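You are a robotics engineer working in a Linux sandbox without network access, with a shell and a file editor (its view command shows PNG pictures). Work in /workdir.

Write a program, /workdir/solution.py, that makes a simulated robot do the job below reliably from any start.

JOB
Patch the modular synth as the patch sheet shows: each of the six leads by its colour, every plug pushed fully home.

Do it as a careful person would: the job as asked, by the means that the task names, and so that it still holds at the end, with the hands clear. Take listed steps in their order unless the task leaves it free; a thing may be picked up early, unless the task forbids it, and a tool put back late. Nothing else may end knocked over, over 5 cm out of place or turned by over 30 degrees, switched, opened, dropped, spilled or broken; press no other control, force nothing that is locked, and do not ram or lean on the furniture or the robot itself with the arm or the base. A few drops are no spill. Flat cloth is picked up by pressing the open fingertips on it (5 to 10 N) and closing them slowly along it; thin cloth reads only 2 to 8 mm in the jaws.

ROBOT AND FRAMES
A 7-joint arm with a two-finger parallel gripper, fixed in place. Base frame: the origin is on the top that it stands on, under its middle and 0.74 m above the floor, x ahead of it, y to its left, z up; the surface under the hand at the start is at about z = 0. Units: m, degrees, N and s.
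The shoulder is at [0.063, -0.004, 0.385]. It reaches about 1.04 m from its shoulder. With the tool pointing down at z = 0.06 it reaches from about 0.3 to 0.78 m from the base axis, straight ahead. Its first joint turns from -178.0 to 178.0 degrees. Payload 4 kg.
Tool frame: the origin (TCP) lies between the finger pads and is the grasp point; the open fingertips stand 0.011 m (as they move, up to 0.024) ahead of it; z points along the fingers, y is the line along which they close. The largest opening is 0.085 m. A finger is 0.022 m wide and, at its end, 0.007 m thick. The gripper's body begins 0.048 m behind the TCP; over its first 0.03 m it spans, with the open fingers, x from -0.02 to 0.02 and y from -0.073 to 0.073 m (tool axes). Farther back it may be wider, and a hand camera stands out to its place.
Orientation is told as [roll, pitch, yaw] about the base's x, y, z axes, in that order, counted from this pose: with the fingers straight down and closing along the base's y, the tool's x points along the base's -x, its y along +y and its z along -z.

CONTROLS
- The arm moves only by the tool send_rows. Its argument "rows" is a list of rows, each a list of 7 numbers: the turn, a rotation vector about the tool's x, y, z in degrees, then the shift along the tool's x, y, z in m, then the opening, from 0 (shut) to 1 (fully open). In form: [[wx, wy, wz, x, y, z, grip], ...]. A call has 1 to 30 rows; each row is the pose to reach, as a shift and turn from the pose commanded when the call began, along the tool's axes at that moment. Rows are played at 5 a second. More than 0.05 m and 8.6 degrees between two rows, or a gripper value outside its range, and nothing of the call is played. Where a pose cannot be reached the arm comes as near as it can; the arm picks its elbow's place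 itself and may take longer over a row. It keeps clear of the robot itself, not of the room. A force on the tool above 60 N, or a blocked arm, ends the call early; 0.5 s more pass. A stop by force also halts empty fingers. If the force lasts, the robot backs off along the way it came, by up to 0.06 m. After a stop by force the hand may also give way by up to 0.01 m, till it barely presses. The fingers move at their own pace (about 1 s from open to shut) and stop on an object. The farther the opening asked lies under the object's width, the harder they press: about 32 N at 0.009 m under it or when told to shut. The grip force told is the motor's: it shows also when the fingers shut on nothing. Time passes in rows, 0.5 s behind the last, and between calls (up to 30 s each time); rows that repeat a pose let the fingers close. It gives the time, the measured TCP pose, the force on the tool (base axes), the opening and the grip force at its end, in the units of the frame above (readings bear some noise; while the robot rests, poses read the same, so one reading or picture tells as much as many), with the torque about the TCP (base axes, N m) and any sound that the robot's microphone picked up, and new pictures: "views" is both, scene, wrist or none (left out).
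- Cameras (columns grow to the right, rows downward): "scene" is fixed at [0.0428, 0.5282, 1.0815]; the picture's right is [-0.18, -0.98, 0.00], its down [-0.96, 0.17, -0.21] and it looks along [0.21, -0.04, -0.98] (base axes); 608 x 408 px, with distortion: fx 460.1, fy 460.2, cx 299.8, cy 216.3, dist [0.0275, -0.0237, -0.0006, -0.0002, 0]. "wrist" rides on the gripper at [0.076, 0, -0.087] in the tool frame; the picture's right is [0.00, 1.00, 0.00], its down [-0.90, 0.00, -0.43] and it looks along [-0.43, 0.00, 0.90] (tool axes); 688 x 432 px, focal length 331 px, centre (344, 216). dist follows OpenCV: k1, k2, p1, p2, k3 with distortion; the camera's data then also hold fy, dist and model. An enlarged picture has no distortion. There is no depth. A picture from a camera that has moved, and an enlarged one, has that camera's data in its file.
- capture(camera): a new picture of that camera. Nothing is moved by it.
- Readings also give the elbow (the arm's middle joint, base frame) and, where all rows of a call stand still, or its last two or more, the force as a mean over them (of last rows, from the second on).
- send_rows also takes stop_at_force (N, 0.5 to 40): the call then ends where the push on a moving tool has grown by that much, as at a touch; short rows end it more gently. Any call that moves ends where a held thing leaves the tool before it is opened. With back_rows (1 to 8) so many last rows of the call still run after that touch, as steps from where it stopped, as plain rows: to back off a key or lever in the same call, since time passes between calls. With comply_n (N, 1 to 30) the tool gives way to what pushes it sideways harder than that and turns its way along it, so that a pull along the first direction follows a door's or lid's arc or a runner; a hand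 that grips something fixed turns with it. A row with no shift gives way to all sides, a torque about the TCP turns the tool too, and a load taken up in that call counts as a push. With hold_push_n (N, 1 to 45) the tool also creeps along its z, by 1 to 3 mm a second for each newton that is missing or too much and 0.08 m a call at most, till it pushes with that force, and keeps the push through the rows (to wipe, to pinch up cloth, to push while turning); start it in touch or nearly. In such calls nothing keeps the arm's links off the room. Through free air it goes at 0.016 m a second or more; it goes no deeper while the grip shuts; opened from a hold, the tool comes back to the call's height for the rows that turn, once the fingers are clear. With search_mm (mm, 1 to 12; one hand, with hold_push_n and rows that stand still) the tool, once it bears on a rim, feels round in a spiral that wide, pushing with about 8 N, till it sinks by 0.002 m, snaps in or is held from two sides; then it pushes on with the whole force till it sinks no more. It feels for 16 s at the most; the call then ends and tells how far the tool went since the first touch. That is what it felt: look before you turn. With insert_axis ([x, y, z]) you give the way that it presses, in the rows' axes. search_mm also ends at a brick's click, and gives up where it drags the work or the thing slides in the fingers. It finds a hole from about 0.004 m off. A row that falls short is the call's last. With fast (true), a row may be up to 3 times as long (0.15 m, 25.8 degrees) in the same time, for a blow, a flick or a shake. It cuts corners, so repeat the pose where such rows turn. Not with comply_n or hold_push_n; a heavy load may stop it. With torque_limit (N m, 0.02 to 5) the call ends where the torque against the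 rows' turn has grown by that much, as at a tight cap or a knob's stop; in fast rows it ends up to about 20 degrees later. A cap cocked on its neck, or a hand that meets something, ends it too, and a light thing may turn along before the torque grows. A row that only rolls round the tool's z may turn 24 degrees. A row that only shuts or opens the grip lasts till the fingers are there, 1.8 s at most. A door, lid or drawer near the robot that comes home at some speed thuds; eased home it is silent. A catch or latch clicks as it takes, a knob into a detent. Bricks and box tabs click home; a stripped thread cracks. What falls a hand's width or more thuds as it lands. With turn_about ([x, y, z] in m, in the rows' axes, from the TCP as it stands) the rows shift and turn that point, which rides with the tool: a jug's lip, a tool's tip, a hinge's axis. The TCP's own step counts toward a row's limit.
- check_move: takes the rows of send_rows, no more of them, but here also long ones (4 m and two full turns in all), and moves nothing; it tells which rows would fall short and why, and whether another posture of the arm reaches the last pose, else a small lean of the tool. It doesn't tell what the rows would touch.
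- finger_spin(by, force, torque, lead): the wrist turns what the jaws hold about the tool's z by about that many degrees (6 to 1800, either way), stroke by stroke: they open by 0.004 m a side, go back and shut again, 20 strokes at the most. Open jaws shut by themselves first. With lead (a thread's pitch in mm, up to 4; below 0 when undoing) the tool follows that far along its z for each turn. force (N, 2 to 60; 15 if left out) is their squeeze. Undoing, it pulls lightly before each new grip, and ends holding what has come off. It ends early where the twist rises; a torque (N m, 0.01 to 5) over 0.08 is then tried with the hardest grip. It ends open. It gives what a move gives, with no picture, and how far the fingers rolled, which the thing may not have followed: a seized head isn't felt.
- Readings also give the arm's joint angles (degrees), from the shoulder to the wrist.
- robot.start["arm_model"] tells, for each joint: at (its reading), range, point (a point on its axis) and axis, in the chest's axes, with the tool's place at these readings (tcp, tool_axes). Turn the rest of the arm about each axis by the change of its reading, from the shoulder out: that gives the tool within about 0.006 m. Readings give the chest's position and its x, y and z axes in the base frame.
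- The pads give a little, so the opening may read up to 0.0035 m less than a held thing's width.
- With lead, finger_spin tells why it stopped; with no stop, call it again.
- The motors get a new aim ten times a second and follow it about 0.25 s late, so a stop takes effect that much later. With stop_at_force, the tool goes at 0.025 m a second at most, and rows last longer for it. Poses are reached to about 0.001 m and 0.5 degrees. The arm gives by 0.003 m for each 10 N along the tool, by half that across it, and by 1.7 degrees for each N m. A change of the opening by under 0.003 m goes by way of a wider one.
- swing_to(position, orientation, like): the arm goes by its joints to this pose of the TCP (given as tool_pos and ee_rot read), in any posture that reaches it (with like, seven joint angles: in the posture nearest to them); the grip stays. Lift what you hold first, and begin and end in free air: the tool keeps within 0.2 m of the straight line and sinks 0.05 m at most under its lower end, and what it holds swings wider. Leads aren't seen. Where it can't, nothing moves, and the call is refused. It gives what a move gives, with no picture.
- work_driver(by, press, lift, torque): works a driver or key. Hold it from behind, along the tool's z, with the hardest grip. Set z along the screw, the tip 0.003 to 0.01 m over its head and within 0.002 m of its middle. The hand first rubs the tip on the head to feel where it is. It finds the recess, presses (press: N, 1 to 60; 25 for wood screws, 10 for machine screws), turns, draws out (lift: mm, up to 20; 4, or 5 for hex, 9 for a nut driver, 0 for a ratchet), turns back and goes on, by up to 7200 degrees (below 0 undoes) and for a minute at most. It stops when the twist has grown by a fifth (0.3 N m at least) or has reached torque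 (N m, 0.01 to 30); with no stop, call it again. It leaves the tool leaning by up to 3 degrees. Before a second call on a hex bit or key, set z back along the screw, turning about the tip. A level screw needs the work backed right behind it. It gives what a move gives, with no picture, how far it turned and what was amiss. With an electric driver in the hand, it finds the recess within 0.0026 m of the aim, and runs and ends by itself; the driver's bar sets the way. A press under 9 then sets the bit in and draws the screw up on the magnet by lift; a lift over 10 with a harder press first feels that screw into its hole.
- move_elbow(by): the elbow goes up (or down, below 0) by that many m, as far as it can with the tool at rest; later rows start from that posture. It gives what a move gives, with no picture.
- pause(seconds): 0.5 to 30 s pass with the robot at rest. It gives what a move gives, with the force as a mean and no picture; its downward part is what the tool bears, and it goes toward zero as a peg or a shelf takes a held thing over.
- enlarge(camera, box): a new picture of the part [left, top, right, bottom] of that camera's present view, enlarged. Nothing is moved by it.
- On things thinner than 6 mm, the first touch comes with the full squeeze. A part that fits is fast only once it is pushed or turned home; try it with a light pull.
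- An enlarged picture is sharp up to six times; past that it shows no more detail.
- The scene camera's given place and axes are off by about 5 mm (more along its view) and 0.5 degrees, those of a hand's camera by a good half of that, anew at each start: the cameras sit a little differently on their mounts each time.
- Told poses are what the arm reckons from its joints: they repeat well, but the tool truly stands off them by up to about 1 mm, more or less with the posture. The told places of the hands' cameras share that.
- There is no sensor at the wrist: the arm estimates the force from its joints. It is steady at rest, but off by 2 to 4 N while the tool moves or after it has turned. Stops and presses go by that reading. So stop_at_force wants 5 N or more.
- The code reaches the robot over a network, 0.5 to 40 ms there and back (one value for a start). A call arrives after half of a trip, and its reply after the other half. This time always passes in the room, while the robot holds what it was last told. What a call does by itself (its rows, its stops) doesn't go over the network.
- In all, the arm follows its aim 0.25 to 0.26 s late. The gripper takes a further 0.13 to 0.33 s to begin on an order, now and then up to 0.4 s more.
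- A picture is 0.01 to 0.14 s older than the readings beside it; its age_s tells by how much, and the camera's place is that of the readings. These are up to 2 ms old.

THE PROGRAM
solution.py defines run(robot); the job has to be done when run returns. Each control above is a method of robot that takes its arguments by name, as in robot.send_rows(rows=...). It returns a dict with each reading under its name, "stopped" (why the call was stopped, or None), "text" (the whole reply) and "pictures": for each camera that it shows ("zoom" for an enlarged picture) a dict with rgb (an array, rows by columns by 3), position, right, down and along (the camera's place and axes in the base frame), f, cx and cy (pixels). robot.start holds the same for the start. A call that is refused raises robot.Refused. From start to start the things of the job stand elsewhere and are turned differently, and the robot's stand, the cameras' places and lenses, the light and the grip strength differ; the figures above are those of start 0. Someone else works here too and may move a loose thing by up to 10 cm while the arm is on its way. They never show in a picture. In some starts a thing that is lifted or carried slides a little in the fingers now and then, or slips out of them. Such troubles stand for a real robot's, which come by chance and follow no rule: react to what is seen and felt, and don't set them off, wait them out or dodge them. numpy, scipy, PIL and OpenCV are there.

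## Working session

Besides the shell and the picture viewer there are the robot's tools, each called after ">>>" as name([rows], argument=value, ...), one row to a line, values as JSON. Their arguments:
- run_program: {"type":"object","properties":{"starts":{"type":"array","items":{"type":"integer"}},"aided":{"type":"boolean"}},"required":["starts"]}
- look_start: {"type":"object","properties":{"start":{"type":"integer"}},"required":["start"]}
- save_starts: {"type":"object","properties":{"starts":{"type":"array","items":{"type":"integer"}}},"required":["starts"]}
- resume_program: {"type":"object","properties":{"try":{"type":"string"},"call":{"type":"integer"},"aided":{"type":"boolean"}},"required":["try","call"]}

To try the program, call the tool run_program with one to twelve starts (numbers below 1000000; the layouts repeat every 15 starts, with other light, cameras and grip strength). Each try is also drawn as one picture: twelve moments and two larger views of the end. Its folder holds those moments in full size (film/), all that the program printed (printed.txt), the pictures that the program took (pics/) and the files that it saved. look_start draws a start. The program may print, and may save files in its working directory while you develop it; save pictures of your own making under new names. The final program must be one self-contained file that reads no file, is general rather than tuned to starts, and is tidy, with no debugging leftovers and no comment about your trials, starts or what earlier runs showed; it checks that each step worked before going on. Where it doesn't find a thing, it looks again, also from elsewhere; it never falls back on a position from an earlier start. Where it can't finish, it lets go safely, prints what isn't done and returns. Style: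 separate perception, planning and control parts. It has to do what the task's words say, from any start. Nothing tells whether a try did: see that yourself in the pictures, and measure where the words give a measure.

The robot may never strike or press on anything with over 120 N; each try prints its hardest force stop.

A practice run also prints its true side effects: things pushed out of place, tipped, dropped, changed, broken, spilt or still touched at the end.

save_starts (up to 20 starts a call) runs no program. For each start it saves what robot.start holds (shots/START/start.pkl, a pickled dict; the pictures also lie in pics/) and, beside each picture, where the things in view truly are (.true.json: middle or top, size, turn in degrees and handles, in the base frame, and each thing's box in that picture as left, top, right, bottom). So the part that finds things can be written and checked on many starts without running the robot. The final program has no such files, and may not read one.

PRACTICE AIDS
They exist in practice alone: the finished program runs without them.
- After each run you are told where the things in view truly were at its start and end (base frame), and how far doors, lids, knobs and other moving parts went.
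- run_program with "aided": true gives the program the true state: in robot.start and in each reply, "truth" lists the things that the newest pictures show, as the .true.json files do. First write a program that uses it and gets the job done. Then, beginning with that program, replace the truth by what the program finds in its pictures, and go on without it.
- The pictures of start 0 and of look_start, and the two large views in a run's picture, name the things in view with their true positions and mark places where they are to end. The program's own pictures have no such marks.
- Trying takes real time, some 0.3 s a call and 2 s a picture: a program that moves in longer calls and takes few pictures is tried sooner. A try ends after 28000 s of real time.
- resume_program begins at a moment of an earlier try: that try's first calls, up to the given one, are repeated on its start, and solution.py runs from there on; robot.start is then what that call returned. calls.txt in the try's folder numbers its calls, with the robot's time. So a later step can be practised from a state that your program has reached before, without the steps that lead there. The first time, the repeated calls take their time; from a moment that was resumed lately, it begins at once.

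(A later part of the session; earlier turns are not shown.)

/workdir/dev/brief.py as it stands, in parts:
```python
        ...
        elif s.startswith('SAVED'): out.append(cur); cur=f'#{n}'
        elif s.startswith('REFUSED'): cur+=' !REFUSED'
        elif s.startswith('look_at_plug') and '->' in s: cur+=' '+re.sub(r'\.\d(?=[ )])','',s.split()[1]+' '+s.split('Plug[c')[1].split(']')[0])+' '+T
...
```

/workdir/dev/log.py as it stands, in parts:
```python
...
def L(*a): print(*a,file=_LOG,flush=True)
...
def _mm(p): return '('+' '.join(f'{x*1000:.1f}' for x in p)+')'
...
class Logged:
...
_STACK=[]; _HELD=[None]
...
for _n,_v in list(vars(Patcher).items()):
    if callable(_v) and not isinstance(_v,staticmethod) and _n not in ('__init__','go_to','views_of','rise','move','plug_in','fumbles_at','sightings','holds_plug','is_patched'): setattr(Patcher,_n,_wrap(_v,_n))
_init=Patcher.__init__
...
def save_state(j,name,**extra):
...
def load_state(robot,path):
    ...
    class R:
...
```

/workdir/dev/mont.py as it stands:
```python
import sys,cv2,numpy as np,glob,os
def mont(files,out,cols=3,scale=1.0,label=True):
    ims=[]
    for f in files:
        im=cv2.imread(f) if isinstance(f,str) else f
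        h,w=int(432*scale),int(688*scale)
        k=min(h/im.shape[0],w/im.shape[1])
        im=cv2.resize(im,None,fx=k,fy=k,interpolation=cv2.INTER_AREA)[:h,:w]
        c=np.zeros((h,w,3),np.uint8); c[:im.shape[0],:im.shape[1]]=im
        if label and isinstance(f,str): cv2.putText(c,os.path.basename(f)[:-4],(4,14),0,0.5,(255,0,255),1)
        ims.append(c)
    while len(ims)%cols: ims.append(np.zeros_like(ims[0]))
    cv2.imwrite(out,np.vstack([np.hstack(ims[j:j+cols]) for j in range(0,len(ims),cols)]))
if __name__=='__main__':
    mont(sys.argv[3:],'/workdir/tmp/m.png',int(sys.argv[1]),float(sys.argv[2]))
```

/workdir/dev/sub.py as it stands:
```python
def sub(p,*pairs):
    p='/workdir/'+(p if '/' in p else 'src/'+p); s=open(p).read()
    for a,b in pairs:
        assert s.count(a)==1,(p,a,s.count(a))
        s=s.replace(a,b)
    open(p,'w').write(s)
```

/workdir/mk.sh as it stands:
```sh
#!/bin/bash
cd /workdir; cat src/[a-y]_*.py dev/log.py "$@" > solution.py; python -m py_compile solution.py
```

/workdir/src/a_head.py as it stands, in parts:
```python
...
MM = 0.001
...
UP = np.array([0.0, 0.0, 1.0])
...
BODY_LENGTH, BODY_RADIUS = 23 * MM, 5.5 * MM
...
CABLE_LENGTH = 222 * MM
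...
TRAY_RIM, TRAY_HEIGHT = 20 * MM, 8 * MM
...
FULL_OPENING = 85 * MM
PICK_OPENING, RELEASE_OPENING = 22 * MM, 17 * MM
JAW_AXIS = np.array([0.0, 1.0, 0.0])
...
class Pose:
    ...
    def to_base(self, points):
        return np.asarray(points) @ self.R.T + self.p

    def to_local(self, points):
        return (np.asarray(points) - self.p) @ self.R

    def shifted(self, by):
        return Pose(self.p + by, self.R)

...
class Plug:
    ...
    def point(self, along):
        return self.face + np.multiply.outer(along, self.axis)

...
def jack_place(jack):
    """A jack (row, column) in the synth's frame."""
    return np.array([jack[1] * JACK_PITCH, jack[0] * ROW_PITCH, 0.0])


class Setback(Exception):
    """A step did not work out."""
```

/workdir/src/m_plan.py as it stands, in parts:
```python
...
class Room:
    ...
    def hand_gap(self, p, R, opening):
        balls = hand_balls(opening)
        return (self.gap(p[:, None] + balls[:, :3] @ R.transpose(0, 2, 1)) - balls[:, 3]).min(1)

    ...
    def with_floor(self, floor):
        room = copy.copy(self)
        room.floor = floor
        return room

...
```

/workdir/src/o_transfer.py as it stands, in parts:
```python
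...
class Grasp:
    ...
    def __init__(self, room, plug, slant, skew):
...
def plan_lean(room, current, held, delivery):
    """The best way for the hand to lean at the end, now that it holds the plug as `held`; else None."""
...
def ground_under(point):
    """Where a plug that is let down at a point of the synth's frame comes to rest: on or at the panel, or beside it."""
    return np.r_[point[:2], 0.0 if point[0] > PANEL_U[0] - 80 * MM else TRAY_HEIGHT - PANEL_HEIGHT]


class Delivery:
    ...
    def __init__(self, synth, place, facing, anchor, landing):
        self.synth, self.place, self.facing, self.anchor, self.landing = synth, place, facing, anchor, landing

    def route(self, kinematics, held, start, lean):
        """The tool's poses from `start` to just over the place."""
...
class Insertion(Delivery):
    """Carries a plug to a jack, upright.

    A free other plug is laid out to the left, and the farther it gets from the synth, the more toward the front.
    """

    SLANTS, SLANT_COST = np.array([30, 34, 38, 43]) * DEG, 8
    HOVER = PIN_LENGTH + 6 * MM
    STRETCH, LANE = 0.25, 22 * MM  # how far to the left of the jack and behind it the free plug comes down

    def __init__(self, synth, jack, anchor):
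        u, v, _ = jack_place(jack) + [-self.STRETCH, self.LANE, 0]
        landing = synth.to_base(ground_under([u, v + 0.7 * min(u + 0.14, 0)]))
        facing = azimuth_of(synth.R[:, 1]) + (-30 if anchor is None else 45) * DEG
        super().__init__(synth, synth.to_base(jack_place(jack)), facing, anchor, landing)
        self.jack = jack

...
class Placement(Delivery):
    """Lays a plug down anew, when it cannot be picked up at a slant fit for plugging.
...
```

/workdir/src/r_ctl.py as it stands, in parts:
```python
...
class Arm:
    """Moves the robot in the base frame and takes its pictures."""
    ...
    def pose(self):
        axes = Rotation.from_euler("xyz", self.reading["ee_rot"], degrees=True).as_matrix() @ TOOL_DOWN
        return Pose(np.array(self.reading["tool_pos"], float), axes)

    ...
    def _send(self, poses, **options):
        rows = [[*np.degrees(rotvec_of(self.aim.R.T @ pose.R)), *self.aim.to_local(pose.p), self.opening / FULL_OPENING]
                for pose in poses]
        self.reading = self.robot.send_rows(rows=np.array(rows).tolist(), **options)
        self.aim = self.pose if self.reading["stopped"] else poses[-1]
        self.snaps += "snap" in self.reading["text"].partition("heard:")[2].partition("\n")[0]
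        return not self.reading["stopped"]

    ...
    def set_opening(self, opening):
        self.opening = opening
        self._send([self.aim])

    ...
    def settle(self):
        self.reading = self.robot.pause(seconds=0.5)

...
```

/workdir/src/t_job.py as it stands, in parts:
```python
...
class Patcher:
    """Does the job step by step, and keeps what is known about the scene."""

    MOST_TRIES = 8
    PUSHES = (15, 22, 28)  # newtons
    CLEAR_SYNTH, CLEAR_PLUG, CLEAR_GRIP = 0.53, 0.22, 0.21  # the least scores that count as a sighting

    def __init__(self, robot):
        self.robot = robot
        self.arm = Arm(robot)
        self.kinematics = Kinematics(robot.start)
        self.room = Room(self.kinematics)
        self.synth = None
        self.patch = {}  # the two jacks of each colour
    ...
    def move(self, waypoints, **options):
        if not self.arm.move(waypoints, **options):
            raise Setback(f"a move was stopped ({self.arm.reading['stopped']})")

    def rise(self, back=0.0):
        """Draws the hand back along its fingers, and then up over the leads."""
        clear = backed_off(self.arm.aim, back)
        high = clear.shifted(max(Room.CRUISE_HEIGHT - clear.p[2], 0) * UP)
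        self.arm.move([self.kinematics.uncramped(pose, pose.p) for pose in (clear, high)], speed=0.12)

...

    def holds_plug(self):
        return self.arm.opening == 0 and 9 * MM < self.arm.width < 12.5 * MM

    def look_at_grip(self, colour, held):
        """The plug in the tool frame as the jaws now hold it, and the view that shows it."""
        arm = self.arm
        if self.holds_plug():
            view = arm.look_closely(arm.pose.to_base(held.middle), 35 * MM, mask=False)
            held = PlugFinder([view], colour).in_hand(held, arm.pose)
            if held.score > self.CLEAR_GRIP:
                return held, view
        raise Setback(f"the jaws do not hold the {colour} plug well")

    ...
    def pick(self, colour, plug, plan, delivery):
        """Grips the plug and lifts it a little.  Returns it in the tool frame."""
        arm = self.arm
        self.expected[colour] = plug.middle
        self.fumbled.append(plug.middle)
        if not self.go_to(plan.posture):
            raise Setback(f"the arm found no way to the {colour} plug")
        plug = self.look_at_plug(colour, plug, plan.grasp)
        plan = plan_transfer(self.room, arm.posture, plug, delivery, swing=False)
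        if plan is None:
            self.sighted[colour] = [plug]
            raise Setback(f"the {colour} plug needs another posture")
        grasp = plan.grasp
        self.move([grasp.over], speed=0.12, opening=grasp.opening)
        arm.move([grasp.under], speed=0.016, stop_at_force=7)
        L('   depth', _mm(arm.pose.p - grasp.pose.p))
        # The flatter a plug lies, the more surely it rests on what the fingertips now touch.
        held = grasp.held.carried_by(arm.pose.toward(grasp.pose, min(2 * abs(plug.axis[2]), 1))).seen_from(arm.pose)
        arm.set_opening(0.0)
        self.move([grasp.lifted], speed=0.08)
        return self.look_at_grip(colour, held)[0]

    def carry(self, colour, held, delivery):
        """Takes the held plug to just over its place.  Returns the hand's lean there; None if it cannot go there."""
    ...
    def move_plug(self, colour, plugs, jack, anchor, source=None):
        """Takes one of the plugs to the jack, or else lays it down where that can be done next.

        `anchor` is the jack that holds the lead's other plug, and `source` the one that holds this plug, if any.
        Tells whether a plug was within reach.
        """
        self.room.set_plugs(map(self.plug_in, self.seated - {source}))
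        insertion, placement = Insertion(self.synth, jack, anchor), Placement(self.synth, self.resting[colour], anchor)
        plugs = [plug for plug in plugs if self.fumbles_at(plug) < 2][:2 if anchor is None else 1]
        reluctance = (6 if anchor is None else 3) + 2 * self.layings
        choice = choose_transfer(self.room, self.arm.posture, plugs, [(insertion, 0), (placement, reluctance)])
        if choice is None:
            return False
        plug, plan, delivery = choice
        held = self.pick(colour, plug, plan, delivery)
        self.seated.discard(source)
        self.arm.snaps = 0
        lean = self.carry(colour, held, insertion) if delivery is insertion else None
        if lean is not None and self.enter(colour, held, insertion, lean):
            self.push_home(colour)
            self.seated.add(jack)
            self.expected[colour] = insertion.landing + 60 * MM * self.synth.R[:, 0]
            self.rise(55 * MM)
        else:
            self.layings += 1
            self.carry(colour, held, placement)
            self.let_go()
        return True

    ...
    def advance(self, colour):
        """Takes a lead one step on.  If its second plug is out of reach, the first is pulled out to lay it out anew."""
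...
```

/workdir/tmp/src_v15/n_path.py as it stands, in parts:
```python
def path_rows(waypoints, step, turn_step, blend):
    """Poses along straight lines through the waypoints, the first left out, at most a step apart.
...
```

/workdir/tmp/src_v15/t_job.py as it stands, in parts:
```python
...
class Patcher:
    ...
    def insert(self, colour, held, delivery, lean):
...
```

```bash
cd /workdir && python - <<'E'
import sys; sys.path.insert(0,'dev')
from sub import sub
sub('src/t_job.py',
("0.53, 0.22, 0.21","0.53, 0.22, 0.17"),
("""        arm.set_opening(0.0)
        self.move([grasp.lifted], speed=0.08)
""","""        arm.set_opening(0.0)
        if not self.holds_something():
            raise Setback(f"the jaws missed the {colour} plug")
        self.move([grasp.lifted], speed=0.08)
"""),
("""    def holds_plug(self):
        return self.arm.opening == 0 and 9 * MM < self.arm.width < 12.5 * MM
""","""    def holds_something(self):
        return self.arm.opening == 0 and self.arm.width > 2 * MM

    def holds_plug(self):
        return self.holds_something() and 9 * MM < self.arm.width < 12.5 * MM
"""),
("""        arm = self.arm
        if arm.opening == 0 and arm.width > 2 * MM:
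            gap = self.room.with_floor(TRAY_HEIGHT).hand_gap(arm.pose.p[None], arm.pose.R[None], RELEASE_OPENING)[0]
            arm.move([arm.aim.shifted(-max(gap, 0) * UP)], speed=0.025, stop_at_force=8)
        arm.set_opening(max(RELEASE_OPENING, arm.opening, min(arm.width + 6 * MM, FULL_OPENING)))
        self.rise(30 * MM)
""","""        arm, room = self.arm, self.room.with_floor(TRAY_HEIGHT)

        def gap(opening):
            return room.hand_gap(arm.pose.p[None], arm.pose.R[None], opening)[0]

        if self.holds_something():
            arm.move([arm.aim.shifted(-max(gap(RELEASE_OPENING), 0) * UP)], speed=0.025, stop_at_force=8)
        if arm.opening == 0:
            roomy = gap(WIDE_OPENING) > min(gap(RELEASE_OPENING), 0) - 1 * MM
            arm.set_opening(np.clip(arm.width + 6 * MM, WIDE_OPENING if roomy else RELEASE_OPENING, FULL_OPENING))
        self.rise(30 * MM)
"""),
("""        insertion, placement = Insertion(self.synth, jack, anchor), Placement(self.synth, self.resting[colour], anchor)
""","""        insertion = Insertion(self.synth, self.resting[colour], anchor, jack)
        placement = Placement(self.synth, self.resting[colour], anchor)
"""))
sub('src/a_head.py',("PICK_OPENING, RELEASE_OPENING = 22 * MM, 17 * MM","WIDE_OPENING, PICK_OPENING, RELEASE_OPENING = 30 * MM, 22 * MM, 17 * MM"))
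sub('src/o_transfer.py',
("""    A free other plug is laid out to the left, and the farther it gets from the synth, the more toward the front.
""","""    A free other plug is laid out to the left, and the farther it gets from the synth, the more toward the front.
    So that it stays on the mat, it goes no farther that way than the lead reached as it lay at the plug `resting`.
"""),
("""    def __init__(self, synth, jack, anchor):
        u, v, _ = jack_place(jack) + [-self.STRETCH, self.LANE, 0]
        landing = synth.to_base(ground_under([u, v + 0.7 * min(u + 0.14, 0)]))
""","""    def __init__(self, synth, resting, anchor, jack):
        u, v, _ = jack_place(jack) + [-self.STRETCH, self.LANE, 0]
        front = synth.to_local(resting.point(-CABLE_LENGTH - BODY_LENGTH))[1]
        landing = synth.to_base(ground_under([u, min(max(v + 0.7 * (u + 0.14), front), v)]))
"""))
E
cat > dev/inject.py <<'E'
_adv=Patcher.advance
def _a(s,colour):
    save_state(s,f'{s.robot.n:03d}',colour=colour); return _adv(s,colour)
Patcher.advance=_a
_mv=Arm.move; _RNG=[None]; _DROPS=[0]
def _m(s,waypoints,speed=0.2,opening=None,blend=2,**o):
    if _RNG[0] is None: _RNG[0]=np.random.default_rng(int(np.asarray(s.robot.start['pictures']['scene']['rgb']).sum()))
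    if _STACK and _STACK[-1]=='carry' and _DROPS[0]<3 and _RNG[0].random()<0.25:
        _DROPS[0]+=1
        poses=path_rows([s.aim]+list(waypoints),speed*s.ROW_TIME,s.TURN_SPEED*s.ROW_TIME,blend)
        k=int(_RNG[0].integers(3,len(poses)))
        for a in range(0,k,25): s._send(poses[a:min(a+25,k)])
        L('   INJECT drop at',k,'of',len(poses))
        s.set_opening(0.03); s.settle(); s.set_opening(0.0)
        return False
    return _mv(s,waypoints,speed,opening,blend,**o)
Arm.move=_m
E
sed -i "s/elif s.startswith('REFUSED')/elif s.startswith('INJECT'): cur+=' !'+s\n        elif s.startswith('REFUSED')/" dev/brief.py
./mk.sh dev/full.py
```

```text
(no output)
```

>>> run_program(starts=[208,212,213,1204,2315,3426,4537,5648], aided=true)

```text
start 208: the program ran to its end; ended at 943 s after 556 calls; force stops 0; side effects: none; picture: runs/019_start208/film.png
truly, at the start (base frame, m): yellow patch lead middle [0.306, 0.433, 0.012]; yellow patch plug middle [0.173, 0.437, 0.014], turned -92.0 degrees; yellow patch plug middle [0.439, 0.429, 0.014], turned -92.0 degrees; green patch lead middle [0.307, 0.473, 0.012]; green patch plug middle [0.175, 0.477, 0.014], turned -92.0 degrees; green patch plug middle [0.44, 0.469, 0.014], turned -92.0 degrees; red patch lead middle [0.309, 0.514, 0.012]; red patch plug middle [0.176, 0.517, 0.014], turned -92.0 degrees; red patch plug middle [0.442, 0.509, 0.014], turned -92.0 degrees; blue patch lead middle [0.31, 0.553, 0.012]; blue patch plug middle [0.177, 0.557, 0.014], turned -92.0 degrees; blue patch plug middle [0.443, 0.549, 0.014], turned -92.0 degrees; orange patch lead middle [0.311, 0.593, 0.012]; orange patch plug middle [0.178, 0.597, 0.014], turned -92.0 degrees; orange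 patch plug middle [0.444, 0.589, 0.014], turned -92.0 degrees; purple patch lead middle [0.312, 0.633, 0.012]
truly, at the end (base frame, m): yellow patch lead middle [0.239, 0.302, 0.097]; yellow patch plug middle [0.269, 0.249, 0.064], turned 170.0 degrees; yellow patch plug middle [0.218, 0.296, 0.064], turned -118.0 degrees; green patch lead middle [0.233, 0.233, 0.13]; green patch plug middle [0.223, 0.269, 0.064], turned 155.0 degrees; green patch plug middle [0.28, 0.194, 0.064], turned -97.0 degrees; red patch lead middle [0.239, 0.176, 0.125]; red patch plug middle [0.235, 0.214, 0.064], turned 139.0 degrees; red patch plug middle [0.291, 0.139, 0.064], turned -54.0 degrees; blue patch lead middle [0.243, 0.157, 0.093]; blue patch plug middle [0.24, 0.186, 0.064], turned 160.0 degrees; blue patch plug middle [0.297, 0.112, 0.064], turned -53.0 degrees; orange patch lead middle [0.257, 0.082, 0.128]; orange patch plug middle [0.257, 0.104, 0.064], turned -178.0 degrees; orange patch plug middle [0.302, 0.085, 0.064], turned -92.0 degrees; purple patch lead middle [0.259, 0.105, 0.127]
Trying again: the jaws missed the yellow plug.
Trying again: the jaws missed the yellow plug.
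Trying again: the jaws missed the yellow plug.
Trying again: the jaws missed the yellow plug.
All six leads are patched.

start 212: the program ran to its end; ended at 641 s after 356 calls; force stops 0; side effects: none; picture: runs/019_start212/film.png
truly, at the start (base frame, m): yellow patch lead middle [0.297, 0.437, 0.012]; yellow patch plug middle [0.165, 0.453, 0.014], turned -97.0 degrees; yellow patch plug middle [0.429, 0.42, 0.014], turned -97.0 degrees; green patch lead middle [0.302, 0.476, 0.012]; green patch plug middle [0.17, 0.493, 0.014], turned -97.0 degrees; green patch plug middle [0.434, 0.46, 0.014], turned -97.0 degrees; red patch lead middle [0.307, 0.516, 0.012]; red patch plug middle [0.175, 0.532, 0.014], turned -97.0 degrees; red patch plug middle [0.439, 0.499, 0.014], turned -97.0 degrees; blue patch lead middle [0.312, 0.556, 0.012]; blue patch plug middle [0.18, 0.572, 0.014], turned -97.0 degrees; blue patch plug middle [0.444, 0.539, 0.014], turned -97.0 degrees; orange patch lead middle [0.317, 0.595, 0.012]; orange patch plug middle [0.185, 0.612, 0.014], turned -97.0 degrees; orange patch plug middle [0.449, 0.579, 0.014], turned -97.0 degrees; purple patch lead middle [0.322, 0.635, 0.012]
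truly, at the end (base frame, m): yellow patch lead middle [0.238, 0.253, 0.111]; yellow patch plug middle [0.238, 0.295, 0.064], turned 128.0 degrees; yellow patch plug middle [0.288, 0.248, 0.064], turned 46.0 degrees; green patch lead middle [0.246, 0.229, 0.117]; green patch plug middle [0.243, 0.268, 0.064], turned 157.0 degrees; green patch plug middle [0.3, 0.193, 0.064], turned -97.0 degrees; red patch lead middle [0.257, 0.173, 0.123]; red patch plug middle [0.255, 0.213, 0.064], turned 140.0 degrees; red patch plug middle [0.312, 0.139, 0.064], turned -53.0 degrees; blue patch lead middle [0.263, 0.156, 0.105]; blue patch plug middle [0.261, 0.185, 0.064], turned 164.0 degrees; blue patch plug middle [0.318, 0.111, 0.064], turned -56.0 degrees; orange patch lead middle [0.278, 0.087, 0.129]; orange patch plug middle [0.278, 0.103, 0.064], turned 163.0 degrees; orange patch plug middle [0.323, 0.084, 0.064], turned -95.0 degrees; purple patch lead middle [0.279, 0.103, 0.127]
All six leads are patched.

start 213: the program ran to its end; ended at 782 s after 455 calls; force stops 0; side effects: none; picture: runs/019_start213/film.png
truly, at the start (base frame, m): yellow patch lead middle [0.52, 0.107, 0.012]; yellow patch plug middle [0.447, 0.218, 0.014], turned -146.0 degrees; yellow patch plug middle [0.594, -0.003, 0.014], turned -146.0 degrees; green patch lead middle [0.553, 0.129, 0.012]; green patch plug middle [0.48, 0.24, 0.014], turned -146.0 degrees; green patch plug middle [0.627, 0.019, 0.014], turned -146.0 degrees; red patch lead middle [0.587, 0.152, 0.012]; red patch plug middle [0.513, 0.262, 0.014], turned -146.0 degrees; red patch plug middle [0.66, 0.041, 0.014], turned -146.0 degrees; blue patch lead middle [0.62, 0.174, 0.012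]; blue patch plug middle [0.546, 0.285, 0.014], turned -146.0 degrees; blue patch plug middle [0.694, 0.063, 0.014], turned -146.0 degrees; orange patch lead middle [0.653, 0.196, 0.012]; orange patch plug middle [0.58, 0.307, 0.014], turned -146.0 degrees; orange patch plug middle [0.727, 0.085, 0.014], turned -146.0 degrees; purple patch lead middle [0.687, 0.218, 0.012]
truly, at the end (base frame, m): yellow patch lead middle [0.36, 0.057, 0.098]; yellow patch plug middle [0.354, -0.007, 0.064], turned 138.0 degrees; yellow patch plug middle [0.351, 0.061, 0.064], turned -97.0 degrees; green patch lead middle [0.317, 0.005, 0.13]; green patch plug middle [0.336, 0.038, 0.064], turned 117.0 degrees; green patch plug middle [0.324, -0.055, 0.064], turned -141.0 degrees; red patch lead middle [0.283, -0.04, 0.126]; red patch plug middle [0.306, -0.009, 0.064], turned 96.0 degrees; red patch plug middle [0.294, -0.102, 0.064], turned -97.0 degrees; blue patch lead middle [0.272, -0.056, 0.096]; blue patch plug middle [0.279, -0.125, 0.064], turned 83.0 degrees; blue patch plug middle [0.291, -0.033, 0.064], turned -66.0 degrees; orange patch lead middle [0.235, -0.113, 0.129]; orange patch plug middle [0.245, -0.104, 0.064], turned 125.0 degrees; orange patch plug middle [0.264, -0.149, 0.064], turned -139.0 degrees; purple patch lead middle [0.247, -0.103, 0.126]
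Trying again: the blue plug did not arrive (stopped in row 11: the held thing left the tool; the commanded pose is now the measured one).
All six leads are patched.

start 1204: the program ran to its end; ended at 680 s after 377 calls; force stops 0; side effects: none; picture: runs/019_start1204/film.png
truly, at the start (base frame, m): yellow patch lead middle [0.304, 0.386, 0.012]; yellow patch plug middle [0.171, 0.388, 0.014], turned -91.0 degrees; yellow patch plug middle [0.437, 0.385, 0.014], turned -91.0 degrees; green patch lead middle [0.304, 0.426, 0.012]; green patch plug middle [0.171, 0.428, 0.014], turned -91.0 degrees; green patch plug middle [0.437, 0.425, 0.014], turned -91.0 degrees; red patch lead middle [0.305, 0.466, 0.012]; red patch plug middle [0.172, 0.468, 0.014], turned -91.0 degrees; red patch plug middle [0.438, 0.465, 0.014], turned -91.0 degrees; blue patch lead middle [0.305, 0.506, 0.012]; blue patch plug middle [0.172, 0.508, 0.014], turned -91.0 degrees; blue patch plug middle [0.438, 0.505, 0.014], turned -91.0 degrees; orange patch lead middle [0.306, 0.546, 0.012]; orange patch plug middle [0.173, 0.548, 0.014], turned -91.0 degrees; orange patch plug middle [0.439, 0.545, 0.014], turned -91.0 degrees; purple patch lead middle [0.306, 0.586, 0.012]
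truly, at the end (base frame, m): yellow patch lead middle [0.283, 0.215, 0.114]; yellow patch plug middle [0.309, 0.214, 0.064], turned 171.0 degrees; yellow patch plug middle [0.269, 0.27, 0.064], turned -63.0 degrees; green patch lead middle [0.274, 0.207, 0.13]; green patch plug middle [0.269, 0.242, 0.064], turned 149.0 degrees; green patch plug middle [0.31, 0.158, 0.064], turned -110.0 degrees; red patch lead middle [0.267, 0.149, 0.126]; red patch plug middle [0.27, 0.186, 0.064], turned 133.0 degrees; red patch plug middle [0.311, 0.102, 0.064], turned -65.0 degrees; blue patch lead middle [0.268, 0.128, 0.096]; blue patch plug middle [0.27, 0.158, 0.064], turned 155.0 degrees; blue patch plug middle [0.311, 0.074, 0.064], turned -66.0 degrees; orange patch lead middle [0.268, 0.061, 0.13]; orange patch plug middle [0.271, 0.074, 0.064], turned 156.0 degrees; orange patch plug middle [0.311, 0.046, 0.064], turned -106.0 degrees; purple patch lead middle [0.273, 0.074, 0.128]
All six leads are patched.

start 2315: the program ran to its end; ended at 842 s after 491 calls; force stops 0; side effects: none; picture: runs/019_start2315/film.png
truly, at the start (base frame, m): yellow patch lead middle [0.322, 0.367, 0.012]; yellow patch plug middle [0.189, 0.373, 0.014], turned -92.0 degrees; yellow patch plug middle [0.454, 0.361, 0.014], turned -93.0 degrees; green patch lead middle [0.323, 0.407, 0.012]; green patch plug middle [0.191, 0.413, 0.014], turned -92.0 degrees; green patch plug middle [0.456, 0.401, 0.014], turned -93.0 degrees; red patch lead middle [0.325, 0.447, 0.012]; red patch plug middle [0.192, 0.453, 0.014], turned -92.0 degrees; red patch plug middle [0.458, 0.441, 0.014], turned -93.0 degrees; blue patch lead middle [0.327, 0.487, 0.012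]; blue patch plug middle [0.194, 0.493, 0.014], turned -92.0 degrees; blue patch plug middle [0.46, 0.481, 0.014], turned -93.0 degrees; orange patch lead middle [0.329, 0.527, 0.012]; orange patch plug middle [0.196, 0.533, 0.014], turned -92.0 degrees; orange patch plug middle [0.461, 0.521, 0.014], turned -93.0 degrees; purple patch lead middle [0.33, 0.567, 0.012]
truly, at the end (base frame, m): yellow patch lead middle [0.248, 0.219, 0.123]; yellow patch plug middle [0.298, 0.204, 0.064], turned -166.0 degrees; yellow patch plug middle [0.246, 0.249, 0.064], turned -49.0 degrees; green patch lead middle [0.262, 0.185, 0.129]; green patch plug middle [0.311, 0.15, 0.064], turned -96.0 degrees; red patch lead middle [0.272, 0.13, 0.126]; red patch plug middle [0.266, 0.168, 0.064], turned 151.0 degrees; red patch plug middle [0.324, 0.095, 0.064], turned -49.0 degrees; blue patch lead middle [0.275, 0.112, 0.099]; blue patch plug middle [0.272, 0.141, 0.064], turned 159.0 degrees; blue patch plug middle [0.33, 0.068, 0.064], turned -53.0 degrees; orange patch lead middle [0.316, 0.019, 0.087]; orange patch plug middle [0.291, 0.059, 0.064], turned -48.0 degrees; orange patch plug middle [0.337, 0.041, 0.064], turned -7.0 degrees; purple patch lead middle [0.287, 0.069, 0.107]; purple patch plug middle [0.278, 0.113, 0.064], turned 169.0 degrees
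All six leads are patched.

start 3426: the program ran to its end; ended at 698 s after 397 calls; force stops 0; side effects: none; picture: runs/019_start3426/film.png
truly, at the start (base frame, m): yellow patch lead middle [0.342, 0.382, 0.012]; yellow patch plug middle [0.209, 0.381, 0.014], turned -90.0 degrees; yellow patch plug middle [0.475, 0.382, 0.014], turned -90.0 degrees; green patch lead middle [0.342, 0.421, 0.012]; green patch plug middle [0.209, 0.421, 0.014], turned -90.0 degrees; green patch plug middle [0.475, 0.422, 0.014], turned -90.0 degrees; red patch lead middle [0.342, 0.462, 0.012]; red patch plug middle [0.209, 0.461, 0.014], turned -90.0 degrees; red patch plug middle [0.475, 0.462, 0.014], turned -90.0 degrees; blue patch lead middle [0.341, 0.502, 0.012]; blue patch plug middle [0.209, 0.501, 0.014], turned -90.0 degrees; blue patch plug middle [0.474, 0.502, 0.014], turned -90.0 degrees; orange patch lead middle [0.341, 0.542, 0.012]; orange patch plug middle [0.208, 0.541, 0.014], turned -90.0 degrees; orange patch plug middle [0.474, 0.542, 0.014], turned -90.0 degrees; purple patch lead middle [0.341, 0.582, 0.012]
truly, at the end (base frame, m): yellow patch lead middle [0.268, 0.231, 0.114]; yellow patch plug middle [0.294, 0.228, 0.064], turned -151.0 degrees; yellow patch plug middle [0.258, 0.286, 0.064], turned -67.0 degrees; green patch lead middle [0.26, 0.223, 0.131]; green patch plug middle [0.256, 0.258, 0.064], turned 148.0 degrees; green patch plug middle [0.291, 0.172, 0.064], turned -112.0 degrees; red patch lead middle [0.248, 0.165, 0.126]; red patch plug middle [0.252, 0.202, 0.064], turned 124.0 degrees; red patch plug middle [0.287, 0.116, 0.064], turned -68.0 degrees; blue patch lead middle [0.247, 0.146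, 0.092]; blue patch plug middle [0.251, 0.174, 0.064], turned 142.0 degrees; blue patch plug middle [0.285, 0.088, 0.064], turned -69.0 degrees; orange patch lead middle [0.241, 0.076, 0.13]; orange patch plug middle [0.245, 0.09, 0.064], turned 162.0 degrees; orange patch plug middle [0.283, 0.06, 0.064], turned -110.0 degrees; purple patch lead middle [0.249, 0.092, 0.128]
Trying again: the blue plug did not arrive (stopped in row 10: the held thing left the tool; the commanded pose is now the measured one).
All six leads are patched.

start 4537: the program ran to its end; ended at 699 s after 404 calls; force stops 0; side effects: none; picture: runs/019_start4537/film.png
truly, at the start (base frame, m): yellow patch lead middle [0.346, 0.41, 0.012]; yellow patch plug middle [0.213, 0.403, 0.014], turned -87.0 degrees; yellow patch plug middle [0.479, 0.417, 0.014], turned -87.0 degrees; green patch lead middle [0.344, 0.45, 0.012]; green patch plug middle [0.211, 0.443, 0.014], turned -87.0 degrees; green patch plug middle [0.476, 0.457, 0.014], turned -87.0 degrees; red patch lead middle [0.342, 0.49, 0.012]; red patch plug middle [0.209, 0.483, 0.014], turned -87.0 degrees; red patch plug middle [0.474, 0.497, 0.014], turned -87.0 degrees; blue patch lead middle [0.339, 0.53, 0.012]; blue patch plug middle [0.207, 0.523, 0.014], turned -87.0 degrees; blue patch plug middle [0.472, 0.537, 0.014], turned -87.0 degrees; orange patch lead middle [0.337, 0.57, 0.012]; orange patch plug middle [0.205, 0.563, 0.014], turned -87.0 degrees; orange patch plug middle [0.47, 0.577, 0.014], turned -87.0 degrees; purple patch lead middle [0.335, 0.61, 0.012]
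truly, at the end (base frame, m): yellow patch lead middle [0.257, 0.241, 0.116]; yellow patch plug middle [0.285, 0.24, 0.064], turned 169.0 degrees; yellow patch plug middle [0.246, 0.297, 0.064], turned -66.0 degrees; green patch lead middle [0.249, 0.232, 0.131]; green patch plug middle [0.246, 0.269, 0.064], turned 152.0 degrees; green patch plug middle [0.283, 0.184, 0.064], turned -110.0 degrees; red patch lead middle [0.243, 0.175, 0.128]; red patch plug middle [0.244, 0.213, 0.064], turned 126.0 degrees; red patch plug middle [0.282, 0.128, 0.064], turned -66.0 degrees; blue patch lead middle [0.242, 0.137, 0.126]; blue patch plug middle [0.243, 0.185, 0.064], turned 98.0 degrees; blue patch plug middle [0.281, 0.1, 0.064], turned -9.0 degrees; orange patch lead middle [0.236, 0.087, 0.128]; orange patch plug middle [0.241, 0.101, 0.064], turned 147.0 degrees; orange patch plug middle [0.28, 0.072, 0.064], turned -107.0 degrees; purple patch lead middle [0.242, 0.102, 0.126]
Trying again: the blue plug did not arrive (stopped in row 15: the held thing left the tool; the commanded pose is now the measured one).
All six leads are patched.

start 5648: the program ran to its end; ended at 674 s after 372 calls; force stops 0; side effects: none; picture: runs/019_start5648/film.png
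truly, at the start (base frame, m): yellow patch lead middle [0.281, 0.43, 0.012]; yellow patch plug middle [0.149, 0.419, 0.014], turned -85.0 degrees; yellow patch plug middle [0.414, 0.441, 0.014], turned -85.0 degrees; green patch lead middle [0.278, 0.47, 0.012]; green patch plug middle [0.146, 0.459, 0.014], turned -85.0 degrees; green patch plug middle [0.411, 0.48, 0.014], turned -85.0 degrees; red patch lead middle [0.275, 0.51, 0.012]; red patch plug middle [0.142, 0.499, 0.014], turned -85.0 degrees; red patch plug middle [0.407, 0.52, 0.014], turned -85.0 degrees; blue patch lead middle [0.272, 0.55, 0.012]; blue patch plug middle [0.139, 0.539, 0.014], turned -85.0 degrees; blue patch plug middle [0.404, 0.56, 0.014], turned -85.0 degrees; orange patch lead middle [0.269, 0.589, 0.012]; orange patch plug middle [0.136, 0.579, 0.014], turned -85.0 degrees; orange patch plug middle [0.401, 0.6, 0.014], turned -85.0 degrees; purple patch lead middle [0.265, 0.629, 0.012]
truly, at the end (base frame, m): yellow patch lead middle [0.239, 0.255, 0.115]; yellow patch plug middle [0.266, 0.254, 0.064], turned 170.0 degrees; yellow patch plug middle [0.226, 0.31, 0.064], turned -63.0 degrees; green patch lead middle [0.23, 0.247, 0.131]; green patch plug middle [0.226, 0.282, 0.064], turned 146.0 degrees; green patch plug middle [0.267, 0.198, 0.065], turned -108.0 degrees; red patch lead middle [0.224, 0.188, 0.126]; red patch plug middle [0.227, 0.226, 0.064], turned 133.0 degrees; red patch plug middle [0.267, 0.142, 0.064], turned -63.0 degrees; blue patch lead middle [0.223, 0.168, 0.099]; blue patch plug middle [0.227, 0.198, 0.064], turned 150.0 degrees; blue patch plug middle [0.268, 0.114, 0.064], turned -66.0 degrees; orange patch lead middle [0.223, 0.1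, 0.128]; orange patch plug middle [0.228, 0.114, 0.064], turned 150.0 degrees; orange patch plug middle [0.268, 0.086, 0.064], turned -106.0 degrees; purple patch lead middle [0.229, 0.115, 0.127]
All six leads are patched.
```

```bash
cd /workdir && python dev/brief.py $(cd runs; ls -d 019*) | cut -c1-250
```

```text
=== 019_start1204

#46 T2.0/30/10 orange (15 20 6) az170 dip0 s0.48  T1.3/30/10 h32,0,.23 h30,0,.34 P
#98 Tnone T0.4/80/0 purple (85 30 6) az119 dip17 s0.41  T0.3/80/0 h79,0,.24
#174 T3.3/30/30 T0.9/80/0 blue (-1 38 5) az155 dip2 s0.50  T2.0/30/20 h29,5,.32 h27,5,.31 P
picks 13 inspect min score 0.21 max z 0.5
=== 019_start208

#45 T3.1/30/30 T1.2/90/0 orange (36 -10 5) az153 dip-1 s0.60  T2.4/30/30 h30,1,.31 h30,1,.46 P
#97 T5.5/38/40 T0.9/90/0 purple (67 4 7) az146 dip17 s0.44  T0.4/80/0 h80,0,.26
#170 T3.1/34/20 T0.8/80/0 blue (-4 40 5) az154 dip-1 s0.56  T2.3/30/30 h30,-1,.42 h30,-1,.47 P
#340 T2.0/30/10 yellow (-154 -56 -49) az166 dip4 s0.58  T2.6/34/10 SETBACK: the jaws missed the yellow plug
#359 T2.8/34/0 yellow (-150 -57 -49) az174 dip0 s0.61  T3.2/38/0 SETBACK: the jaws missed the yellow plug
#378 T1.2/30/-120 yellow (-0 -1 8) az341 dip89 s0.44  T1.2/30/160 !heard: pop h31,0,.44 h32,0,.40 P
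#424 T1.2/30/20 yellow (-176 -50 -48) az182 dip7 s0.54  T1.7/30/30 SETBACK: the jaws missed the yellow plug
#443 T1.4/30/0 yellow (-180 -53 -48) az181 dip3 s0.54  T1.7/30/-10 SETBACK: the jaws missed the yellow plug
#462 T1.2/30/-120 yellow (-1 -0 8) az315 dip89 s0.45  T1.2/30/180 !heard: pop h31,0,.37 h31,0,.38 P
picks 19 inspect min score 0.25 max z 0.5
=== 019_start212

#51 T3.3/30/30 T0.9/80/0 orange (45 26 5) az139 dip-1 s0.47  T2.7/30/30 h28,6,.35 h28,5,.43 P
#102 T3.2/30/30 T0.2/80/0 purple (64 27 7) az144 dip14 s0.41  T2.8/30/40 h38,7,.36 h37,7,.34 P
#155 T3.3/30/30 T0.3/80/0 blue (3 33 4) az151 dip3 s0.58  T2.1/30/30 h34,5,.40 h34,4,.42 P
picks 12 inspect min score 0.19 max z 0.5
=== 019_start213

#152 T1.7/30/-10 blue (-292 41 -40) az246 dip1 s0.53  T1.6/30/-10 h31,-1,.36 !heard: thud stopped in row !#173  in row 11: the held thing left the tool; the commanded pose is now the measured one SETBACK: the blue plug did not arrive (stopped in row 
#203 T3.0/34/20 blue (-3 21 5) az163 dip2 s0.49  T1.5/30/20 h32,4,.43 h31,4,.34 P !nosnap
#363 T3.5/38/20 T0.2/80/0 yellow (-174 -2 -40) az154 dip1 s0.48  T0.1/80/0 h74,0,.29
#387 T6.9/43/-30 T1.0/80/0 yellow (-191 21 -38) az160 dip5 s0.47  T1.4/80/10 h77,0,.29
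picks 15 inspect min score 0.24 max z 1.5
=== 019_start2315

#24 T1.0/30/0 orange (-213 272 -40) az74 dip1 s0.55  T0.5/30/0 h31,-0,.34 h36,-0,.31 P h36,-0,.24 P
#51 Tnone Tnone Tnone Tnone T0.4/30/-100 orange (224 39 8) az326 dip89 s0.41  T0.4/30/-170 !heard: pop h31,0,.38 h31,0,.31 P
#94 Tnone Tnone T0.4/30/-100 orange (224 39 8) az326 dip86 s0.40  T0.5/30/-170 !heard: pop h35,-0,.24 h33,0,.25 P
#137 Tnone Tnone T0.4/30/-100 orange (224 39 7) az313 dip87 s0.41  T0.4/30/-160 !heard: pop h33,-0,.39 h34,-0,.31 P
#285 T3.0/34/20 T1.1/80/0 blue (-3 40 4) az154 dip0 s0.48  T2.0/34/20 h36,4,.42 h35,3,.42 P
picks 15 inspect min score 0.23 max z 1.0
=== 019_start3426

#46 T4.6/34/40 T0.9/90/0 orange (43 26 5) az142 dip-1 s0.49  T1.5/80/0 h79,0,.31
#172 T3.1/30/30 T0.6/80/0 blue (-4 16 4) az160 dip1 s0.54  T2.2/30/30 h32,3,.31 !#194  in row 10: the held thing left the tool; the commanded pose is now the measured one SETBACK: the blue plug did not arrive (stopped in row 10: the h
#351 T3.5/30/-40 T0.5/80/0 yellow (-142 -40 -41) az155 dip0 s0.60  T3.2/38/-10 h39,-1,.31 h41,0,.39 P
picks 14 inspect min score 0.19 max z -0.5
=== 019_start4537

#98 Tnone T0.5/80/0 purple (87 18 7) az124 dip16 s0.41  T0.4/80/0 h78,-0,.22
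#151 T1.5/30/0 blue (-245 219 -40) az95 dip0 s0.57  T1.4/30/0 h32,-0,.41 !heard: thud stopped in row !#166  in row 15: the held thing left the tool; the commanded pose is now the measured one SETBACK: the blue plug did not arrive (stopped in row 15: 
picks 14 inspect min score 0.3 max z 0.0
=== 019_start5648

#97 Tnone T0.4/80/0 purple (60 26 7) az147 dip15 s0.42  T0.4/80/0 h75,-0,.31
#170 T3.2/30/30 T0.8/80/0 blue (-3 24 5) az157 dip-0 s0.52  T2.5/30/30 h30,3,.34 h30,2,.29 P
picks 13 inspect min score 0.25 max z 1.0
```

```bash
cd /workdir && for r in 213 3426 4537; do echo == $r; grep -B8 -A10 -m1 'held thing left' runs/019_start$r/log.txt | grep -vE 'pause|swing|SETBACK|enlarge' | sed -E 's/ q=\[[^]]*\]//' | cut -c1-150; done
```

```text
== 213
       holds_something -> True 0.0s
        true blue c(-293.3 42.5 -21.0) az59|239 dip0 tool c(-3.8 -0.2 27.2) pitch30.9 yaw-2.6
        true blue c(-189.1 284.8 -41.0) az70|250 dip0 
      look_at_grip blue -> [Held[c(-2.7 -2.3 27.8) pitch31.5 yaw-1.9 s0.36], View] 1.3s
     pick blue -> Held[c(-2.7 -2.3 27.8) pitch31.5 yaw-1.9 s0.36] 2.2s
      plan_lean -> 105.0000 0.1s
      #173 send_rows27 t=293.1 p=(-253.0 107.6 175.2) F=[-0.3, 1.2, 0.8] w=0.0 heard: thud stopped in row 11: the held thing left the tool; the comman
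    holds_something -> False 0.0s
      #174 send_rows1 t=294.4 p=(-252.3 106.9 170.7) F=[-0.7, 0.3, 1.0] w=0.03
      #175 send_rows4 t=295.7 p=(-243.0 121.9 195.4) F=[-0.7, 1.3, -0.4] w=0.03
   let_go -> None 0.0s
SAVED 175 call 175
    move_plug blue [1, 7] -> False 0.0s
== 3426
      #191 send_rows4 t=338.3 p=(16.5 16.6 41.2) F=[-1.0, 0.9, 1.2] w=0.0108
       holds_something -> True 0.0s
        true blue c(-5.5 13.2 24.6) az7|187 dip0 tool c(-2.5 0.5 27.5) pitch31.3 yaw3.2
      look_at_grip blue -> [Held[c(-2.1 0.1 27.6) pitch32.3 yaw3.2 s0.31], View] 1.4s
     pick blue -> Held[c(-2.1 0.1 27.6) pitch32.3 yaw3.2 s0.31] 2.4s
      plan_lean -> 135.0000 0.0s
      #194 send_rows23 t=343.1 p=(55.2 21.1 73.4) F=[0.1, -0.3, 1.5] w=0.0 stopped in row 10: the held thing left the tool; the commanded pose is now 
    holds_something -> False 0.0s
      #195 send_rows1 t=344.4 p=(55.3 21.1 73.4) F=[-0.5, -0.5, 1.6] w=0.0301
      #196 send_rows6 t=346.1 p=(72.4 28.0 153.9) F=[-0.3, -0.6, 2.1] w=0.0301
   let_go -> None 0.0s
SAVED 196 call 196
    move_plug blue [0, 4] [1, 7] -> False 0.0s
== 4537
       holds_something -> True 0.0s
        true blue c(-224.5 -43.5 -40.8) az95|275 dip0 
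        true blue c(-246.2 220.0 -20.8) az96|276 dip0 tool c(-2.3 -0.5 27.1) pitch30.3 yaw-0.9
      look_at_grip blue -> [Held[c(-2.0 0.1 27.8) pitch32.2 yaw-0.8 s0.41], View] 1.4s
     pick blue -> Held[c(-2.0 0.1 27.8) pitch32.2 yaw-0.8 s0.41] 2.4s
      plan_lean -> 105.0000 0.1s
      #166 send_rows20 t=292.9 p=(-234.8 114.3 261.4) F=[2.6, 2.8, 2.2] w=0.0 heard: thud stopped in row 15: the held thing left the tool; the command
    holds_something -> False 0.0s
      #167 send_rows1 t=294.1 p=(-234.7 114.2 257.3) F=[2.5, 1.5, -0.2] w=0.03
      #168 send_rows4 t=295.5 p=(-233.3 102.3 285.5) F=[1.8, 1.6, -0.2] w=0.03
   let_go -> None 0.0s
SAVED 168 call 168
    move_plug blue [1, 7] -> False 0.0s
```

```bash
cd /workdir && sed -i "s/'holds_plug','is_patched'/'holds_plug','holds_something','is_patched'/" dev/log.py; awk '/SAVED 024/,/SAVED 2[0-9][0-9]/' runs/019_start2315/log.txt | grep -E 'true|plugs_in|plan_|SAVED|inspect o' | uniq | sed -E 's/^ +//' | cut -c1-140 | head -70; python dev/mont.py 3 0.7 $(ls runs/019_start2315/v0[4-6]*.png | head -6)
```

```text
SAVED 024 call 24
plan_transfer -> Transfer[c1.0 slant30 skew0 lean60 [  67   53  -12   72   54   59 -107]] 0.4s
true orange c(-287.3 19.0 -42.3) az74|254 dip0 
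true orange c(-213.7 273.9 -42.3) az73|253 dip0 
true orange c(-287.3 19.0 -42.3) az74|254 dip0 
true orange c(-213.7 273.9 -42.3) az73|253 dip0 
plugs_in orange -> [Plug[c(-213.0 272.2 -40.8) az74 dip1 s0.55]] 0.8s
plan_transfer -> Transfer[c0.5 slant30 skew0 lean60 [  69   56   -3   90   62   41 -124]] 0.1s
true orange c(-287.1 20.0 -41.3) az74|254 dip0 
true orange c(-212.8 273.6 -20.3) az73|253 dip0 tool c(-1.4 -0.2 28.2) pitch30.9 yaw0.2
plan_lean -> 60.0000 0.1s
true orange c(58.7 -43.5 -39.3) az22|202 dip17 
true orange c(224.0 41.2 27.7) az71|251 dip86 tool c(-0.8 0.6 28.3) pitch35.6 yaw-1.0 | pitch27.8 yaw0.5
true orange c(58.7 -43.5 -39.3) az22|202 dip17 
true orange c(223.6 39.2 21.7) az71|251 dip89 tool c(-0.6 0.7 27.6) pitch38.0 yaw-0.7 | pitch36.0 yaw-0.3
SAVED 051 call 51
true orange c(58.2 -45.5 -39.3) az21|201 dip17 
plugs_in orange -> [Plug[c(-25.5 128.8 -13.4) az94 dip13 s0.24]] 0.8s
plan_transfer -> None 0.1s
plan_transfer -> None 0.3s
true orange c(58.2 -45.5 -39.3) az21|201 dip17 
plugs_in orange -> [Plug[c(59.0 -47.1 -37.2) az178 dip15 s0.45]] 0.8s
plan_transfer -> None 0.1s
plan_transfer -> None 0.3s
true orange c(58.2 -45.5 -39.3) az21|201 dip17 
true orange c(224.0 41.2 7.7) az70|250 dip90 
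true orange c(58.2 -45.5 -39.3) az21|201 dip17 
true orange c(224.0 41.2 7.7) az70|250 dip90 
true orange c(58.2 -45.5 -39.3) az21|201 dip17 
true orange c(224.0 41.2 7.7) az70|250 dip90 
inspect orange (1, 8) (0.0 0.0 0.0) 0.32
plan_transfer -> Transfer[c0.4 slant30 skew-100 lean60 [ 29  32 -19 118  30  61  12]] 0.3s
true orange c(58.2 -45.5 -39.3) az21|201 dip17 
plugs_in orange -> [Plug[c(224.2 39.7 8.9) az326 dip89 s0.41]] 0.8s
plan_transfer -> Transfer[c0.4 slant30 skew-170 lean60 [ 25  41 -14 111  35  58  16]] 0.1s
true orange c(58.7 -43.5 -39.3) az15|195 dip17 
true orange c(220.1 42.1 27.7) az71|251 dip89 tool c(1.8 0.6 25.8) pitch31.5 yaw0.9 | pitch31.3 yaw-1.1
plan_lean -> 60.0000 0.1s
true orange c(15.1 79.0 4.7) az178|358 dip0 
true orange c(226.0 40.7 27.7) az155|335 dip90 tool c(2.3 0.7 26.1) pitch31.1 yaw0.2 | pitch31.1 yaw0.2
SAVED 094 call 94
true orange c(13.1 79.5 4.7) az1|181 dip0 
plugs_in orange -> [Plug[c(13.3 77.7 5.8) az184 dip6 s0.43]] 0.8s
plan_transfer -> None 0.1s
plan_transfer -> None 0.3s
true orange c(13.1 79.5 4.7) az1|181 dip0 
plugs_in orange -> [] 0.7s
true orange c(13.1 79.5 4.7) az1|181 dip0 
true orange c(224.0 41.2 7.7) az156|336 dip90 
true orange c(13.1 79.5 4.7) az1|181 dip0 
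true orange c(224.0 41.2 7.7) az156|336 dip90 
true orange c(13.1 79.5 4.7) az1|181 dip0 
true orange c(224.0 41.2 7.7) az156|336 dip90 
inspect orange (1, 8) (0.0 0.0 0.0) 0.32
plan_transfer -> Transfer[c0.4 slant30 skew-100 lean60 [ 29  32 -19 118  30  61  12]] 0.3s
true orange c(13.1 79.5 4.7) az1|181 dip0 
plugs_in orange -> [Plug[c(224.6 39.7 8.8) az326 dip86 s0.40]] 0.7s
plan_transfer -> Transfer[c0.5 slant30 skew-170 lean60 [ 24  41 -14 111  35  58  16]] 0.1s
true orange c(12.2 79.7 4.7) az2|182 dip0 
true orange c(220.1 42.1 26.7) az156|336 dip90 tool c(2.6 0.4 26.1) pitch34.3 yaw0.0 | pitch34.3 yaw-0.0
plan_lean -> 60.0000 0.1s
true orange c(62.1 112.0 4.7) az2|182 dip0 
true orange c(225.2 41.9 28.7) az69|249 dip87 tool c(2.9 0.3 25.3) pitch32.2 yaw0.4 | pitch38.2 yaw-0.6
SAVED 137 call 137
true orange c(61.9 111.0 4.7) az7|187 dip0 
plugs_in orange -> [Plug[c(62.1 109.1 6.1) az189 dip1 s0.42]] 0.9s
plan_transfer -> None 0.1s
plan_transfer -> None 0.3s
true orange c(61.9 111.0 4.7) az7|187 dip0 
plugs_in orange -> [] 0.8s
```

View /workdir/tmp/m.png

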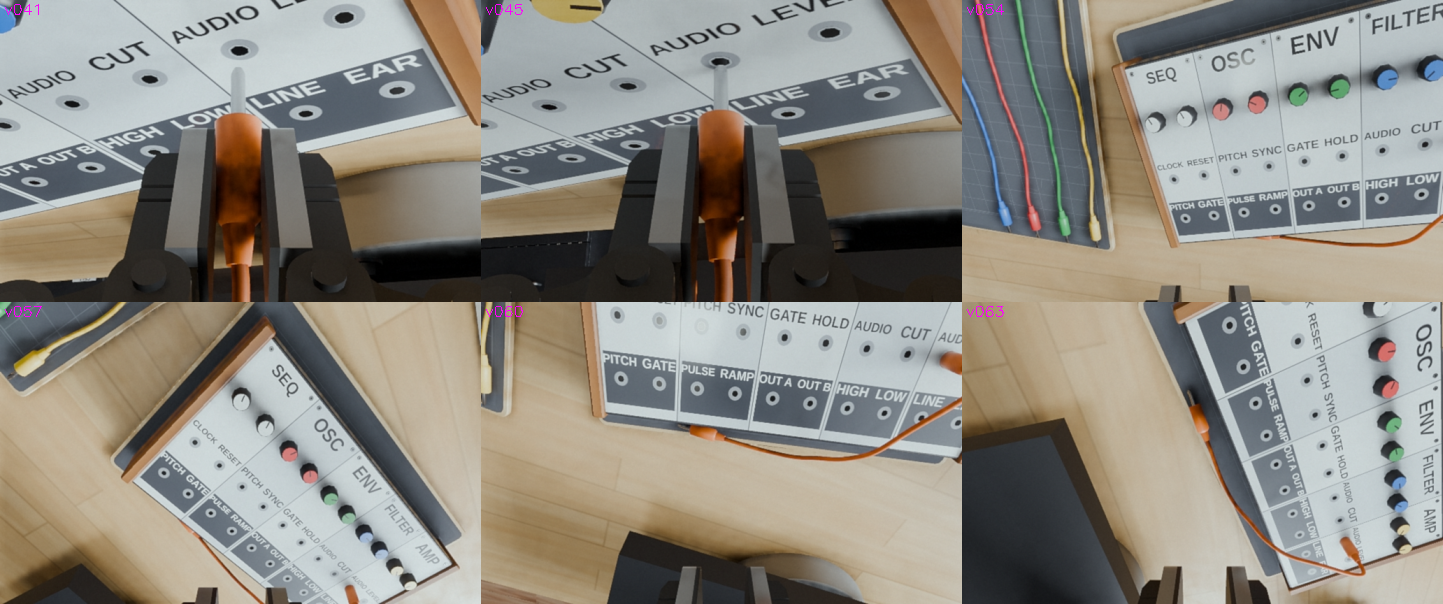

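```bash
cd /workdir && cat > dev/x_swing.py <<'E'
def run(robot):
    j,e=load_state(robot,'/workdir/runs/019_start2315/state_%s.pkl'%CALL)
    def carry(s,colour,held,delivery):
        lean=plan_lean(s.room,s.arm.posture,held,delivery); route=delivery.route(s.kinematics,held,s.arm.aim,lean)
        s.arm.move(route[:4],speed=0.14,blend=4)
        L('landing',_mm(s.synth.to_local(delivery.landing)))
        import time
        def shot():
            r=robot.capture(camera='wrist'); P=[t for t in r['truth'] if t['name']==colour+' patch plug']
            L('HANG',r.get('clock'),[(_mm(s.synth.to_local(t['centre'])),t.get('tilt')) for t in P])
        for k in range(8): shot(); time.sleep(0.12)
        for w in (3,6):
            robot.pause(seconds=w)
            for k in range(5): shot(); time.sleep(0.15)
        for r in route[4:]:
            s.arm.move([r],speed=0.14,blend=4); shot()
        r=robot.capture(camera='scene'); L('HANG end',[(_mm(s.synth.to_local(t['centre'])),t.get('tilt')) for t in r['truth'] if t['name']==colour+' patch plug'])
        raise KeyError
    Patcher.carry=carry
    try: j.advance(e['colour'])
    except KeyError: pass
E
echo "CALL='094'" > tmp/c.py; ./mk.sh dev/x_swing.py tmp/c.py
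```

```text
(no output)
```

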